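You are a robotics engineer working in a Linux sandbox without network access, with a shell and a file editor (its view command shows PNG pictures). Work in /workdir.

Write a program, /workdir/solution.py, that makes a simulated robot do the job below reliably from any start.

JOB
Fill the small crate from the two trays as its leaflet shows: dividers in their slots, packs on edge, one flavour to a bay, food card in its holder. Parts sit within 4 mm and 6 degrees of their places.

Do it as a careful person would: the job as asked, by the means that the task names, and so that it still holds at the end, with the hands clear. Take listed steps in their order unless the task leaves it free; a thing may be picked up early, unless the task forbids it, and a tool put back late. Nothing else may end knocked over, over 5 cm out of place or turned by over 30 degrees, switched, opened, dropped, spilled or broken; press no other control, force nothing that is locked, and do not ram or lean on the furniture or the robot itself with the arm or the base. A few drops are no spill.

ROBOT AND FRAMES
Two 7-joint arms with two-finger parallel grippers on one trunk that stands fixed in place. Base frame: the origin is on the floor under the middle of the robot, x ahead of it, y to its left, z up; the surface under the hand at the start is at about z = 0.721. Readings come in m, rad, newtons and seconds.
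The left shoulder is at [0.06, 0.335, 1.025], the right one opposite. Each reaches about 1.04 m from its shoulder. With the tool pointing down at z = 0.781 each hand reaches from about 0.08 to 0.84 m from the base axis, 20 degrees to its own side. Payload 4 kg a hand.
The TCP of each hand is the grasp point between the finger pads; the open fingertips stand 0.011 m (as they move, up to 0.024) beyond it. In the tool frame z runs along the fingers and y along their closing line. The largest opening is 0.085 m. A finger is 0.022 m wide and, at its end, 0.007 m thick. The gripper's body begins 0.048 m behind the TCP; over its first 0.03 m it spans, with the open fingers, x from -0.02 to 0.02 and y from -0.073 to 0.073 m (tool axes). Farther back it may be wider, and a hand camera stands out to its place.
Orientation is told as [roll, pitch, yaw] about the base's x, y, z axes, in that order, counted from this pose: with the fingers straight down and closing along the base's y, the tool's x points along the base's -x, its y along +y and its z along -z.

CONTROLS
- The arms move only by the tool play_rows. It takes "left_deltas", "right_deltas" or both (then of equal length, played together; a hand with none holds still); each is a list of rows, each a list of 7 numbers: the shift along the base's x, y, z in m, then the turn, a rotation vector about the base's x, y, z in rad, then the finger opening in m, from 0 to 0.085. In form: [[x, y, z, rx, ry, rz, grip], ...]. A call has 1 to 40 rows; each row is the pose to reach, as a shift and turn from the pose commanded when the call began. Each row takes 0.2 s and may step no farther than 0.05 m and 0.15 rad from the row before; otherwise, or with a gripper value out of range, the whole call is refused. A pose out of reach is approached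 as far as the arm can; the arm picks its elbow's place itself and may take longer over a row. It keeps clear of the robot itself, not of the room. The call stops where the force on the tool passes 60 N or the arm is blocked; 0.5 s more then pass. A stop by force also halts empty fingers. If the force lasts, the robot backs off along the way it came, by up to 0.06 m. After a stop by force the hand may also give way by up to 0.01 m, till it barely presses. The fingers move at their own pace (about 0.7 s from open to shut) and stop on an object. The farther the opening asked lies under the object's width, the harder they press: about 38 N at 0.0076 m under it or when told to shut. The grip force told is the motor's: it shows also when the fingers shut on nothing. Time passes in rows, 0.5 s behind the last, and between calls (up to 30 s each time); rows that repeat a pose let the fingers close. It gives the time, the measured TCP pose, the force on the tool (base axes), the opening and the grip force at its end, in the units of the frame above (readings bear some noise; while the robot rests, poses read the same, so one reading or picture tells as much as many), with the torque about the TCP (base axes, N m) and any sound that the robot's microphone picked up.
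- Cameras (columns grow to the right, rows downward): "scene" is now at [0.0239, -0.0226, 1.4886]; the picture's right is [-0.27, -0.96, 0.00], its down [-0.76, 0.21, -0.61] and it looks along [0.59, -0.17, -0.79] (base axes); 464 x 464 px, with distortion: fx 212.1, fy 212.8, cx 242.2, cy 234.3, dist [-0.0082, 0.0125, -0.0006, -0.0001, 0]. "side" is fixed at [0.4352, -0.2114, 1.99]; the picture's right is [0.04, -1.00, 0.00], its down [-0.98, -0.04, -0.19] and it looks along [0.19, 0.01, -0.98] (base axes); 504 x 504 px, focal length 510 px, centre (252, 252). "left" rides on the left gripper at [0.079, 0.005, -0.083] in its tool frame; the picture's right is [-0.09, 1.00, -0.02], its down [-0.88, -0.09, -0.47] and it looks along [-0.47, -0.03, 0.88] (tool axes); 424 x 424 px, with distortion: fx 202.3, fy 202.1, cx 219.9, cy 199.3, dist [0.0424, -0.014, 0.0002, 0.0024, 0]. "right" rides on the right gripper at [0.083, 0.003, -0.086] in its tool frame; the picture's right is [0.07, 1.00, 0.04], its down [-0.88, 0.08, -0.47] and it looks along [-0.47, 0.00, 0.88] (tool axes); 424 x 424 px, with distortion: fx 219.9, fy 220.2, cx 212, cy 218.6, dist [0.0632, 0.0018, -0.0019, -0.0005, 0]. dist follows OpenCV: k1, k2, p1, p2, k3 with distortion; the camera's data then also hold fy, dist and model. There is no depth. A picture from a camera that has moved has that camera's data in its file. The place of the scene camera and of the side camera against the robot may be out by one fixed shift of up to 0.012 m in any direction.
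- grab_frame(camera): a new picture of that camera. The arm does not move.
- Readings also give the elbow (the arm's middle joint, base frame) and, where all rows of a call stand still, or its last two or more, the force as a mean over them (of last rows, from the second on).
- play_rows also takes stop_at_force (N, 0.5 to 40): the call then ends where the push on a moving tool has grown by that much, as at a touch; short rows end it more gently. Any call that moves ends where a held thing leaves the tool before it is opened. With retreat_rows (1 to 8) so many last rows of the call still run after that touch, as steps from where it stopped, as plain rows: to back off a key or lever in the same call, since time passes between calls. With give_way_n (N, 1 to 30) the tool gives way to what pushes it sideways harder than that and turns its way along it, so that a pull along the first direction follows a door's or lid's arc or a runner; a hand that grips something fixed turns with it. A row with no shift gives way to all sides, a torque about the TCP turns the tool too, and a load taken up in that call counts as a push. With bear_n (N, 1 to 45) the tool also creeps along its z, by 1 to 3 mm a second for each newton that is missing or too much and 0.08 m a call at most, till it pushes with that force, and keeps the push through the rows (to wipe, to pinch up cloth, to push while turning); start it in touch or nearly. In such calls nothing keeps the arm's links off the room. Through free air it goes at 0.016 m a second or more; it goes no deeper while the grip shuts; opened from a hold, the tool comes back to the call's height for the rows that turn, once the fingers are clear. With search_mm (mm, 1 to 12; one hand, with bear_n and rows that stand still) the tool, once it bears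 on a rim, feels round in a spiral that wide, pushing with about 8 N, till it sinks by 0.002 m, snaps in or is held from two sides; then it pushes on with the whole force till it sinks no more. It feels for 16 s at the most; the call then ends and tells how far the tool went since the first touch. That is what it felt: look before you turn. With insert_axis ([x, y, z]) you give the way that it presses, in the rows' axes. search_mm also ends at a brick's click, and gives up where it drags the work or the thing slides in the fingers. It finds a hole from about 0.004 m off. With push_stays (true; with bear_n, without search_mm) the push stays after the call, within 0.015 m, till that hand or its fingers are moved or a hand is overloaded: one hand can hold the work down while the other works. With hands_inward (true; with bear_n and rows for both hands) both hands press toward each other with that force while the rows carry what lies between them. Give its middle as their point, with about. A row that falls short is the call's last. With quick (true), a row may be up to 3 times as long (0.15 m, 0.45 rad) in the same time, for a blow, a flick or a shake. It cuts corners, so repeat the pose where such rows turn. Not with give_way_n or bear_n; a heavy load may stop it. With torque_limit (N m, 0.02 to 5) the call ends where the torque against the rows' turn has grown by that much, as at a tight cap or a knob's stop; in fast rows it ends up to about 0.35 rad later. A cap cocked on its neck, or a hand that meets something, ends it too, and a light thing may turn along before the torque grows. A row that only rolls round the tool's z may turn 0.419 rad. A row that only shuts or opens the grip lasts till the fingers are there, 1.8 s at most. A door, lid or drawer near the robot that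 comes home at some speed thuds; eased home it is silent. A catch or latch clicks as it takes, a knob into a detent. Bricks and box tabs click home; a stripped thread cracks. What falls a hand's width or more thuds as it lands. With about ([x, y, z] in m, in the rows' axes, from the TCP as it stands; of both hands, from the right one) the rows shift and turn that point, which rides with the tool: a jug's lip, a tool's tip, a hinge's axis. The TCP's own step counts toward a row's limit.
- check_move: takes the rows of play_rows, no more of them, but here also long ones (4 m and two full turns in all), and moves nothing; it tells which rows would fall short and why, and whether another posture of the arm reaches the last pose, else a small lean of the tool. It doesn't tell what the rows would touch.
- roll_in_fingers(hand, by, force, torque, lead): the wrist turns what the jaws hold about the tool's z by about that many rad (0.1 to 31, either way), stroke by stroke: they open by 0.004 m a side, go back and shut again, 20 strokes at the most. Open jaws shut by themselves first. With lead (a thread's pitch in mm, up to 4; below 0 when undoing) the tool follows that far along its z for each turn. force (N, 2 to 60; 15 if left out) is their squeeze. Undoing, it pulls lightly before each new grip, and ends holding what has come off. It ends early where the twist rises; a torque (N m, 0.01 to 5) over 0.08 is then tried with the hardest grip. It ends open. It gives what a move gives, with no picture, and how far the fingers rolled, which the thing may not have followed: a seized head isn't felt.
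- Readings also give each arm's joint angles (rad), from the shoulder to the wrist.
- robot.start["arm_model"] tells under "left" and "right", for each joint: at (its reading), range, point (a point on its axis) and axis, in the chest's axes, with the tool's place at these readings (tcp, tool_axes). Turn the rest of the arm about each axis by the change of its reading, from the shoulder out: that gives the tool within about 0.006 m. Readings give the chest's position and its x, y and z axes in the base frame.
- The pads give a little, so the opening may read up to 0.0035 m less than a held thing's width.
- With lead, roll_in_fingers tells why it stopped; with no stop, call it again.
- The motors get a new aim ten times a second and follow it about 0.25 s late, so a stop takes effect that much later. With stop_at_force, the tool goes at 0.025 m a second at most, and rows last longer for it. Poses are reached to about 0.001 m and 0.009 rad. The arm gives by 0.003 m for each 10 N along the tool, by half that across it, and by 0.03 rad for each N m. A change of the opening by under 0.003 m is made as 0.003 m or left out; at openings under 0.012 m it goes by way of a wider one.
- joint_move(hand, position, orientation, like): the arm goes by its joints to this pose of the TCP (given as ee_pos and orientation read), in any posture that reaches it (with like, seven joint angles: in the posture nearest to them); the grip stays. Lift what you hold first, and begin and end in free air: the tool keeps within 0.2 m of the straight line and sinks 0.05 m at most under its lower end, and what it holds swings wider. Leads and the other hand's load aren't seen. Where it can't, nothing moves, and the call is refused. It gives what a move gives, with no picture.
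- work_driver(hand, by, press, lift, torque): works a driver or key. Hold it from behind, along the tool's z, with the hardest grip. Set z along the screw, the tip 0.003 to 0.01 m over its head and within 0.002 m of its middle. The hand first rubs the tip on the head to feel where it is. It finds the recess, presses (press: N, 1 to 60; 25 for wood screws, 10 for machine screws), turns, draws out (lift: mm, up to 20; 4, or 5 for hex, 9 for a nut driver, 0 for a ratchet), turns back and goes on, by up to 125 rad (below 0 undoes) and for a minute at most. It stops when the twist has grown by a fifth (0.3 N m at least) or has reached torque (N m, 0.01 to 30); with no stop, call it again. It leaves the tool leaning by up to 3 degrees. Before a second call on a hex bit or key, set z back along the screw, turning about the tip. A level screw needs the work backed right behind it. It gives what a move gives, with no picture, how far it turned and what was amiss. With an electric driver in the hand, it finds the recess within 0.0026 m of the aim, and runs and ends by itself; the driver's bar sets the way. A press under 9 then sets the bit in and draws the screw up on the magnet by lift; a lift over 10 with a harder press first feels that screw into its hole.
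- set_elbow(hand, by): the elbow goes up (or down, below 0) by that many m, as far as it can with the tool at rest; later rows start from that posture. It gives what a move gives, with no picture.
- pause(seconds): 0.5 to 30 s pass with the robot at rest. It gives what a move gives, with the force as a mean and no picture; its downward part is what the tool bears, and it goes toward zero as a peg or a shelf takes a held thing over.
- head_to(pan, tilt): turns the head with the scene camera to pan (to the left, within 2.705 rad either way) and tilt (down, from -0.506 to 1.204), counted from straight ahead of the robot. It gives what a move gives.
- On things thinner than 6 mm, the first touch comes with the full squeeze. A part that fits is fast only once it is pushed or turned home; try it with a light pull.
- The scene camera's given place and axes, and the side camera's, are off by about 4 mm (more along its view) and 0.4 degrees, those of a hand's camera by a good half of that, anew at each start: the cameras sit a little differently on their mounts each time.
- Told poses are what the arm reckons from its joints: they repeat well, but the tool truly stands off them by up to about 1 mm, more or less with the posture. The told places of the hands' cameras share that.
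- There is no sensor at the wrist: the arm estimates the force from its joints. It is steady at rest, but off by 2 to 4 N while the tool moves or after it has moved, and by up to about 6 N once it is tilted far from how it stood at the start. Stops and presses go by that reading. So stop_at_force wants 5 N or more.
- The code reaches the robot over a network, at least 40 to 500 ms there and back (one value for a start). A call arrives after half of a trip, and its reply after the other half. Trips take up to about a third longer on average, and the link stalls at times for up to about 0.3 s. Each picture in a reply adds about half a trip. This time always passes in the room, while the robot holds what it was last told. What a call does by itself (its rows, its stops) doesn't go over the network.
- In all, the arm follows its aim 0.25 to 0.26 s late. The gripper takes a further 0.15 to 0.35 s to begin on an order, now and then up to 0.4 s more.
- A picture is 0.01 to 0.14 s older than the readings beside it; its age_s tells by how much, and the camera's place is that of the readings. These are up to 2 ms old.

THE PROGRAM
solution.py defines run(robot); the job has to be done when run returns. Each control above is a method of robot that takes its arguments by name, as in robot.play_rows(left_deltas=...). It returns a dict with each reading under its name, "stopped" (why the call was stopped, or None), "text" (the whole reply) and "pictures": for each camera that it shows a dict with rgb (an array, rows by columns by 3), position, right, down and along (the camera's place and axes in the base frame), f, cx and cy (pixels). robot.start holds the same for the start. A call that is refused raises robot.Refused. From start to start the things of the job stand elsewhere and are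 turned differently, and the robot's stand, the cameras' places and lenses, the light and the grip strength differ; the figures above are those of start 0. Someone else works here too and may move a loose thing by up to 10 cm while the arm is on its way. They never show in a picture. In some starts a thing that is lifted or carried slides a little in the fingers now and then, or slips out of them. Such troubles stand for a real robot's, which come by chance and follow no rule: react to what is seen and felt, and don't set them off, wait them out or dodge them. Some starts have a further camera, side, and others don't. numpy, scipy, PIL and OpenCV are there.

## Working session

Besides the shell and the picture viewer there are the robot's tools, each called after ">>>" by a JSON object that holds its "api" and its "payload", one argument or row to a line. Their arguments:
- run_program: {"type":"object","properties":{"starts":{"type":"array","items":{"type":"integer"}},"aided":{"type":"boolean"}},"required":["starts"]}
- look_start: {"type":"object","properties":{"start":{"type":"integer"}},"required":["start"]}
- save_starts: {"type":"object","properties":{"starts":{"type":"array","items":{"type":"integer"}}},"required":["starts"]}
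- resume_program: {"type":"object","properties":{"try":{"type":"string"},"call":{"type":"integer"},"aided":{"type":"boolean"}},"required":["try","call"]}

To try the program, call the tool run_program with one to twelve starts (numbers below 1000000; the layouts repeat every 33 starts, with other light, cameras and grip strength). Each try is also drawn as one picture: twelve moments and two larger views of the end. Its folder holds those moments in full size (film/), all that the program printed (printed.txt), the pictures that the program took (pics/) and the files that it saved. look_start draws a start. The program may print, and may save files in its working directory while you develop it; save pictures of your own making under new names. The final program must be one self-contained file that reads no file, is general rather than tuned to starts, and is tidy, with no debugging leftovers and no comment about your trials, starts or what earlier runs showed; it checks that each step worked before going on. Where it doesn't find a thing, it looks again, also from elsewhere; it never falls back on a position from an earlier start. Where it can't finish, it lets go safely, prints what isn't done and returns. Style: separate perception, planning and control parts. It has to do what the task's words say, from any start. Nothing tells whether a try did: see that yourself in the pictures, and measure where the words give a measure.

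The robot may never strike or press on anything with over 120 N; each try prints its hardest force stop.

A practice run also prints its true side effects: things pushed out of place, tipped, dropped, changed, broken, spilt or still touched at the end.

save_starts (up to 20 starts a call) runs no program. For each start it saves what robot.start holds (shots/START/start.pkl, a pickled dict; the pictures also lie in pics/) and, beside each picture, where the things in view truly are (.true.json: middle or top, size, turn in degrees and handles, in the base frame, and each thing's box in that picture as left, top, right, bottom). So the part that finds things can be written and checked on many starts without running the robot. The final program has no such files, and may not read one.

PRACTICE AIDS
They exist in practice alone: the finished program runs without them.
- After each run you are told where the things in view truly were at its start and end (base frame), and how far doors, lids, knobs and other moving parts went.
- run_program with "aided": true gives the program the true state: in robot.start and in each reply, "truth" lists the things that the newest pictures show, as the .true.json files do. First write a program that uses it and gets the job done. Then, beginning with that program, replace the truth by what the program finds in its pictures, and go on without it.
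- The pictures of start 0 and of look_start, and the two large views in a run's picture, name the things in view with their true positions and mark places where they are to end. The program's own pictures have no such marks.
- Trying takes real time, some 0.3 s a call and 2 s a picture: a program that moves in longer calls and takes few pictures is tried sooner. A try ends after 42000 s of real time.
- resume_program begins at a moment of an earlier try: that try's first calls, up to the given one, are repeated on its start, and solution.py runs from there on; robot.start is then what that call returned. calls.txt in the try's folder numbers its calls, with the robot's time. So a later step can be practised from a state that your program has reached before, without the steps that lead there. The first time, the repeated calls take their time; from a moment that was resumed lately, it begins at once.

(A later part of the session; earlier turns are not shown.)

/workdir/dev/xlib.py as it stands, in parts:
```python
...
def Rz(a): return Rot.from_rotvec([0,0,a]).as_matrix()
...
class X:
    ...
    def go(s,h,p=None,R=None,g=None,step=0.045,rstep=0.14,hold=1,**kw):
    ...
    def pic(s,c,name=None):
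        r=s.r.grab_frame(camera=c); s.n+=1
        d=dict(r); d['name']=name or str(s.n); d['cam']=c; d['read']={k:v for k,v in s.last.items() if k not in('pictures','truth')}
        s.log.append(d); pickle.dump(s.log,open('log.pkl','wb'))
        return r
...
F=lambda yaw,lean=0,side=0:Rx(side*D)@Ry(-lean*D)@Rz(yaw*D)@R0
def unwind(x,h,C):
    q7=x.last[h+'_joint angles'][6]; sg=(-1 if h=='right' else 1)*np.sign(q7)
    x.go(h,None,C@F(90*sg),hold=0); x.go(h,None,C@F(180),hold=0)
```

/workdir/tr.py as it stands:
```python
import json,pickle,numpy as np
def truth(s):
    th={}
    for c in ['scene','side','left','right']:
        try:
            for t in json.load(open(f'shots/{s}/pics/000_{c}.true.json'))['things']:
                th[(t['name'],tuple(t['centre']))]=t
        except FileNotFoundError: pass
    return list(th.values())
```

View /workdir/v/a.png

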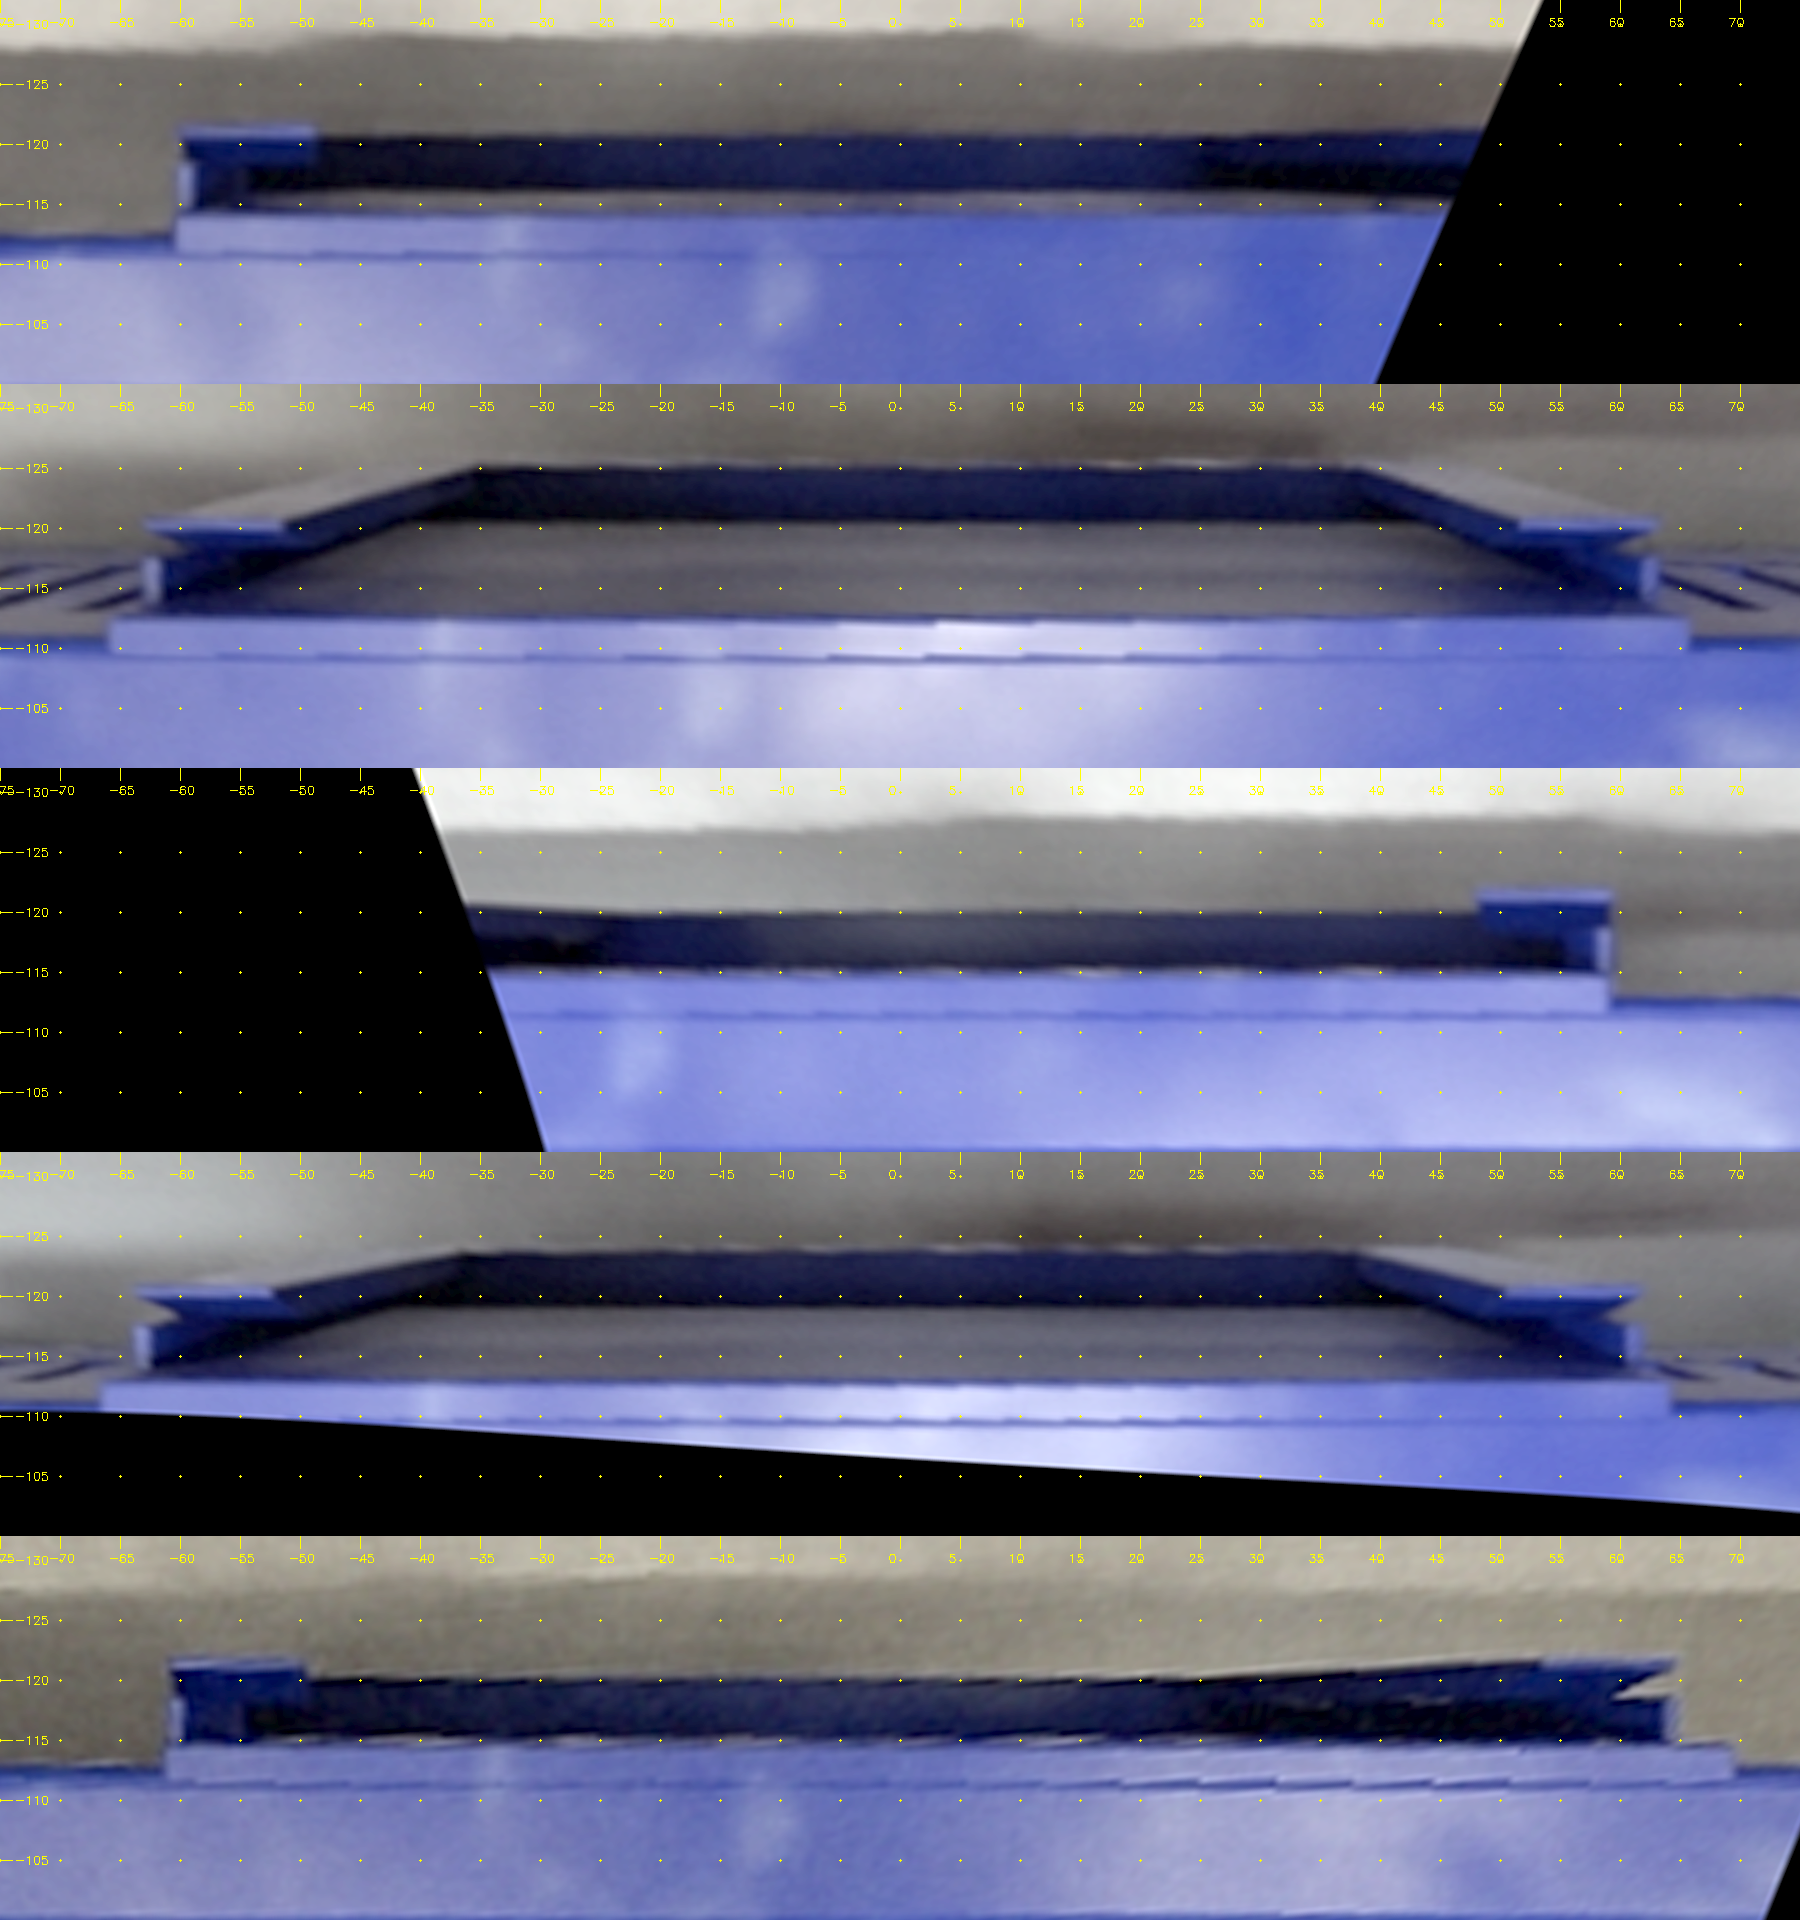

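View /workdir/v/b.png

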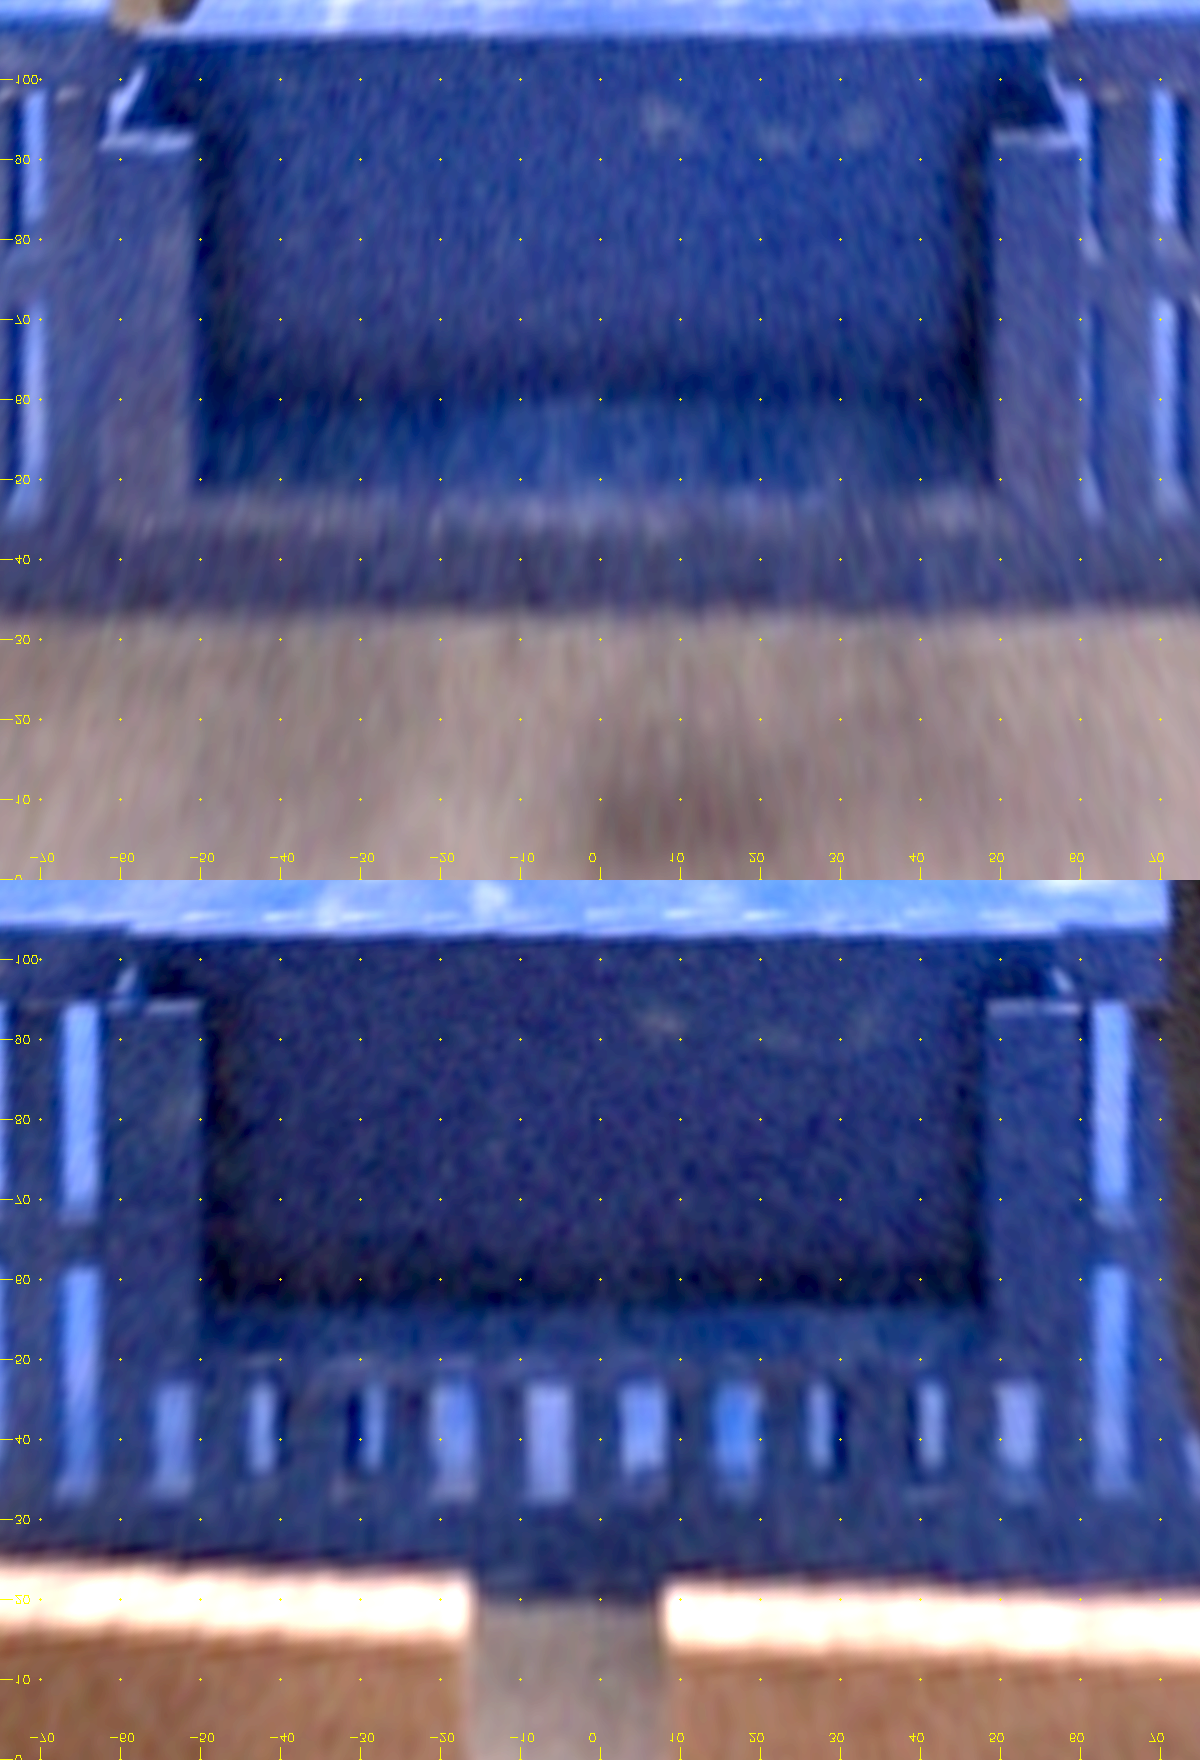

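```bash
cd /workdir; python3 - <<'E'
from tr import *
for s in range(33):
    T=truth(s)
    cr=[t for t in T if 'crate' in t['name']][0]
    a=np.radians(cr['yaw']+90); u=np.array([np.cos(a),np.sin(a)]); n=np.array([-u[1],u[0]])
    out=''
    for side in(1,-1):
        out+=' | '
        for y in(0.181,0.078,0,-0.053,-0.103,-0.131,-0.156,-0.181):
            v=np.array(cr['centre'][:2])+0.004*u+n*y*side-[0.06,0.335*side]
            g=u@v-np.sqrt(0.715**2-(n@v)**2)
            out+='%4.0f'%(g*1000)
    print('%2d'%s,out)
E
```

```text
 0  |  130 178 229 274 324 358 392 430 |  -42 -27  -6  14  38  53  68  85
 1  | -127 -98 -64 -34   0  22  44  68 |   25  55  89 120 154 176 198 223
 2  | -110 -86 -57 -31  -1  19  38  59 |   -9  29  70 106 148 174 201 230
 3  |  -48 -14  23  56  94 118 142 168 | -197-170-139-111 -79 -59 -39 -17
 4  | -218-184-145-111 -73 -48 -24   3 |  -69 -45 -15  11  42  62  81 102
 5  |  -81 -44  -3  33  73 100 126 154 |  -27  -3  27  54  85 104 124 145
 6  |  -50 -22  11  40  73  94 115 139 |   50  83 120 153 190 214 238 264
 7  | -121 -92 -59 -30   3  25  46  69 |  -67 -33   5  38  75  99 123 150
 8  |    3  54 108 154 208 244 280 321 |  -57 -43 -22  -2  21  36  51  68
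 9  |  -89 -49  -6  32  74 102 129 160 |  -64 -42 -13  12  42  60  79  99
10  |    3  48  96 138 186 217 248 284 |  -45 -26  -1  21  48  65  81 100
11  |  -35 -14  12  36  63  81  99 118 |  -52  -9  37  77 122 151 181 214
12  | -220-187-149-116 -78 -54 -30  -4 |  -80 -54 -23   4  36  56  76  98
13  |   21  58 100 136 177 203 229 258 |  -31  -7  23  50  81 101 120 141
14  |  -52  -1  53 100 154 190 226 269 |   14  26  46  65  87 102 116 132
15  | -122 -88 -50 -16  21  46  70  97 |  -96 -68 -36  -7  26  47  68  91
16  |  -20  11  48  80 116 139 162 187 | -106 -76 -42 -12  22  44  65  89
17  | -174-156-131-108 -82 -65 -48 -30 |   17  59 104 143 187 216 244 276
18  |  -95 -53  -9  30  74 103 131 163 |  -98 -76 -49 -24   4  22  40  60
19  |  116 164 215 258 309 342 375 413 |  -31 -16   6  27  51  66  82  99
20  |   17  54  95 131 172 198 224 253 | -141-119 -90 -65 -35 -16   2  23
21  |  108 153 201 242 290 321 352 387 |  -45 -28  -4  18  43  60  76  94
22  |  -75 -25  29  75 128 164 200 241 | -124-109 -88 -68 -44 -29 -14   3
23  |   93 149 208 259 319 359 400 450 |  -49 -39 -22  -4  17  30  44  59
24  |  -25  13  55  91 132 158 185 214 |  -78 -53 -23   3  34  54  73  94
25  | -133 -87 -38   4  53  85 117 153 |  -78 -61 -38 -16   9  25  41  59
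26  |  -79 -56 -28  -2  28  47  66  86 |   56  93 135 171 212 238 264 294
27  |  -30   4  42  76 113 138 162 189 | -121 -93 -61 -33  -0  21  42  64
28  |  -38   6  53  94 141 171 202 236 |  -13   6  32  55  81  99 116 134
29  | -105 -82 -53 -28   2  21  39  60 |   20  59 101 137 178 205 232 261
30  |   10  59 110 155 206 239 273 312 | -127-112 -90 -70 -46 -30 -15   2
31  | -171-145-114 -86 -54 -34 -14   8 | -111 -76 -36  -1  38  64  89 117
32  |    7  64 123 175 236 276 319 370 | -148-139-122-105 -85 -71 -58 -44
```

```bash
cd /workdir; cat > dev/x4.py <<'E'
def run(robot):
    x=X(robot)
    T0=robot.start['truth']
    o=np.array([0.6485,0.0112,0.7166]); C=Rz(2.87*D)
    W=lambda *p:o+C@np.array(p)
    def show():
        for t in x.last['truth']:
            p=C.T@(np.array(t['centre'])-o)*1000
            if abs(p[1])<200 and p[0]>-135 or p[2]>70: print('   ',t['name'],p.round(1),t['yaw'],t['tilt'])
    x.go('left',[0.35,0.55,1.1]); x.go('right',[0.35,-0.55,1.1])
    unwind(x,'left',C); unwind(x,'right',C)
    x.go('right',W(-0.05,-0.22,0.22),C@F(-90,0,50))
    h='left'
    def pick(c,yaw,top,depth,opn,shut,lean=0,spin=90,off=0):
        A=Rz(yaw*D); R=A@F(spin,0,-lean if spin==90 else lean)
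        tip=np.array([c[0],c[1],o[2]+top-depth])+A@[0,off,0]; p=tip-R[:,2]*0.024
        x.go(h,p+[0,0,0.12],R,opn); x.go(h,p+[0,0,0.04],R,opn); x.pic(h)
        x.go(h,p,R,opn,step=0.01); x.pic(h)
        x.go(h,p,R,shut,hold=4); x.pic(h)
        x.go(h,p+[0,0,0.12],R,shut,step=0.015); x.pic(h); show()
    def place(y,bottom,H,depth,opn,lean=0):
        R=C@F(180,lean)
        p=W(0,y,bottom+H-depth)-R[:,2]*0.024
        x.go(h,p+[0,0,0.125-bottom],R,step=0.03); x.pic(h); x.pic('right'); show()
        x.go(h,p+[0,0,0.003],R,step=0.006,stop_at_force=8); x.pic(h); show()
        x.go(h,p,R,step=0.006); show()
        x.go(h,p,R,opn,hold=4); x.pic(h); show()
        x.go(h,p+[0,0,0.10],R,step=0.015); x.pic(h); show()
    pick([0.483,0.111],3,0.068,0.015,0.016,0.0)
    x.go(h,W(-0.1,0.1,0.22),C@F(135))
    place(0.117,0.004,0.062,0.015,0.014)
    pick([0.468,0.347],3,0.092,0.013,0.032,0.018)
    x.go(h,W(-0.1,0.2,0.23),C@F(135))
    place(0.181,0.004+0.023,0.088,0.013,0.026)
    pick([0.588,0.353],3,0.092,0.013,0.032,0.0195)
    x.go(h,W(-0.05,0.2,0.23),C@F(135))
    place(0.156,0.004+0.015,0.088,0.013,0.026)
    pick([0.508,0.349],3,0.092,0.013,0.032,0.0)
    x.go(h,W(-0.05,0.2,0.23),C@F(135))
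    place(0.131,0.004+0.015,0.088,0.013,0.026)
    x.go(h,W(-0.05,0.3,0.30),C@F(180)); x.pic('scene'); x.pic('side')
E
cat dev/xlib.py dev/x4.py > solution.py
```

```text
(no output)
```

>>> {"api": "run_program", "payload": {
  "starts": [15],
  "aided": true
}}

```text
start 15: the program ran to its end; ended at 163 s after 90 calls; force stops 0; side effects: order pandan broken; picture: runs/007_start15/film.png
truly, at the start (base frame, m): small blue crate middle [0.645, 0.011, 0.767], turned -87.0 degrees; card divider middle [0.483, 0.111, 0.754], turned -87.0 degrees; card divider middle [0.483, -0.1, 0.754], turned 92.0 degrees; card divider middle [0.454, 0.109, 0.754], turned -87.0 degrees; card divider middle [0.465, -0.106, 0.754], turned 93.0 degrees; food card middle [0.43, 0.0, 0.758], turned 93.0 degrees; vanilla tray pack middle [0.428, 0.345, 0.765], turned -87.0 degrees; strawberry tray pack middle [0.468, 0.347, 0.765], turned -87.0 degrees; pandan tray pack middle [0.508, 0.349, 0.765], turned -87.0 degrees; chocolate tray pack middle [0.548, 0.351, 0.765], turned -87.0 degrees; strawberry tray pack middle [0.588, 0.353, 0.765], turned -87.0 degrees; orange tray pack middle [0.628, 0.355, 0.765], turned -87.0 degrees; vanilla tray pack middle [0.507, -0.334, 0.765], turned 89.0 degrees; pandan tray pack middle [0.587, -0.334, 0.765], turned 89.0 degrees; chocolate tray pack middle [0.667, 0.357, 0.765], turned 94.0 degrees; pandan tray pack middle [0.467, -0.334, 0.765], turned 90.0 degrees
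truly, at the end (base frame, m): small blue crate middle [0.645, 0.011, 0.767], turned -87.0 degrees; card divider middle [0.643, 0.128, 0.752], turned 3.0 degrees; card divider middle [0.483, -0.1, 0.754], turned 92.0 degrees; card divider middle [0.454, 0.109, 0.754], turned -87.0 degrees; card divider middle [0.465, -0.106, 0.754], turned 93.0 degrees; food card middle [0.43, 0.0, 0.758], turned 93.0 degrees; vanilla tray pack middle [0.428, 0.345, 0.765], turned -87.0 degrees; strawberry tray pack middle [0.639, 0.192, 0.765], turned 3.0 degrees; pandan tray pack middle [0.642, 0.142, 0.765], turned 3.0 degrees; chocolate tray pack middle [0.548, 0.351, 0.765], turned -87.0 degrees; strawberry tray pack middle [0.641, 0.167, 0.765], turned 3.0 degrees; orange tray pack middle [0.628, 0.355, 0.765], turned -87.0 degrees; vanilla tray pack middle [0.507, -0.334, 0.765], turned 89.0 degrees; pandan tray pack middle [0.587, -0.334, 0.765], turned 89.0 degrees; chocolate tray pack middle [0.667, 0.357, 0.765], turned 94.0 degrees; pandan tray pack middle [0.467, -0.334, 0.765], turned 90.0 degrees
143.0 to [0.5885 0.2084 0.9466] err [ 0.1 -0.2 -0.4] [ 0.09 -0.08  0.04] F [-0.5, -0.7, -0.4] w 0.0096 35.6 stop None [] q [-0.178, 0.763, -0.799, 1.278, 0.539, 1.314, 0.124] 2.7s
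left t=145.4 to [0.6419 0.142  0.9406] err [-0.5 -0.6 -0.7] [-0.11 -0.12  0.14] F [-0.9, -0.7, -1.1] w 0.0096 36.1 stop None [] q [0.079, 0.876, -0.586, 0.963, 0.445, 1.408, -0.609] 2.9s
    small blue crate [-3.5 -0.  50.4] -87.0 0
    card divider [  0.4 116.9  35.4] 3.0 0
    strawberry tray pack [ -0.4 181.   48.4] 3.0 0
    pandan tray pack [ -1.  130.  168.4] 3.0 0
    strawberry tray pack [  0.3 156.   48.4] 3.0 0
left t=151.9 to [0.6419 0.142  0.8376] err [-0.2  0.4  0.2] [ 0.01 -0.11  0.03] F [-0.6, -2.3, -0.2] w 0.0096 35.4 stop None [] q [0.065, 0.972, -0.562, 1.117, 0.497, 1.178, -0.66] 5.9s
    small blue crate [-3.5 -0.  50.4] -87.0 0
    card divider [  0.4 116.9  35.4] 3.0 0
    strawberry tray pack [ -0.4 181.   48.4] 3.0 0
    pandan tray pack [ -0.9 131.   66.4] 3.0 0
    strawberry tray pack [  0.3 156.   48.4] 3.0 0
left t=153.8 to [0.6419 0.142  0.8346] err [-0.2  0.4  0. ] [ 0.01 -0.11  0.03] F [-0.5, -1.9, -0.7] w 0.0096 36.0 stop None [] q [0.065, 0.976, -0.56, 1.121, 0.499, 1.169, -0.661] 1.5s
    small blue crate [-3.5 -0.  50.4] -87.0 0
    card divider [  0.4 116.9  35.4] 3.0 0
    strawberry tray pack [ -0.4 181.   48.4] 3.0 0
    pandan tray pack [ -0.9 131.   63.4] 3.0 0
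    strawberry tray pack [  0.3 156.   48.4] 3.0 0
left t=156.1 to [0.6419 0.142  0.8346] err [-0.2  0.3  0.2] [ 0.01 -0.11  0.03] F [-0.5, -1.9, 0.5] w 0.026 0.1 stop None [] q [0.065, 0.976, -0.56, 1.121, 0.499, 1.171, -0.661] 1.7s
    small blue crate [-3.5 -0.  50.4] -87.0 0
    card divider [  0.4 116.9  35.4] 3.0 0
    strawberry tray pack [ -0.4 181.   48.4] 3.0 0
    pandan tray pack [1.00e-01 1.31e+02 4.84e+01] 3.0 0
    strawberry tray pack [  0.3 156.   48.4] 3.0 0
left t=159.2 to [0.6419 0.142  0.9346] err [-0.8 -0.2  0.1] [ 0.01 -0.11  0.03] F [-0.6, -1.2, -0.3] w 0.026 0.0 stop None [] q [0.08, 0.876, -0.572, 0.977, 0.436, 1.391, -0.606] 1.6s
    small blue crate [-3.5 -0.  50.4] -87.0 0
    card divider [  0.4 116.9  35.4] 3.0 0
    strawberry tray pack [ -0.4 181.   48.4] 3.0 0
    pandan tray pack [1.00e-01 1.31e+02 4.84e+01] 3.0 0
    strawberry tray pack [  0.3 156.   48.4] 3.0 0
left t=162.0 to [0.5835 0.3083 1.0166] err [-0.9 -0.1 -0.2] [-0.11 -0.12  0.03] F [-0.9, -1.4, -1.0] w 0.026 0.0 stop None [] q [-0.312, 0.621, -0.668, 1.215, 0.374, 1.422, -0.365] 1.3s
```

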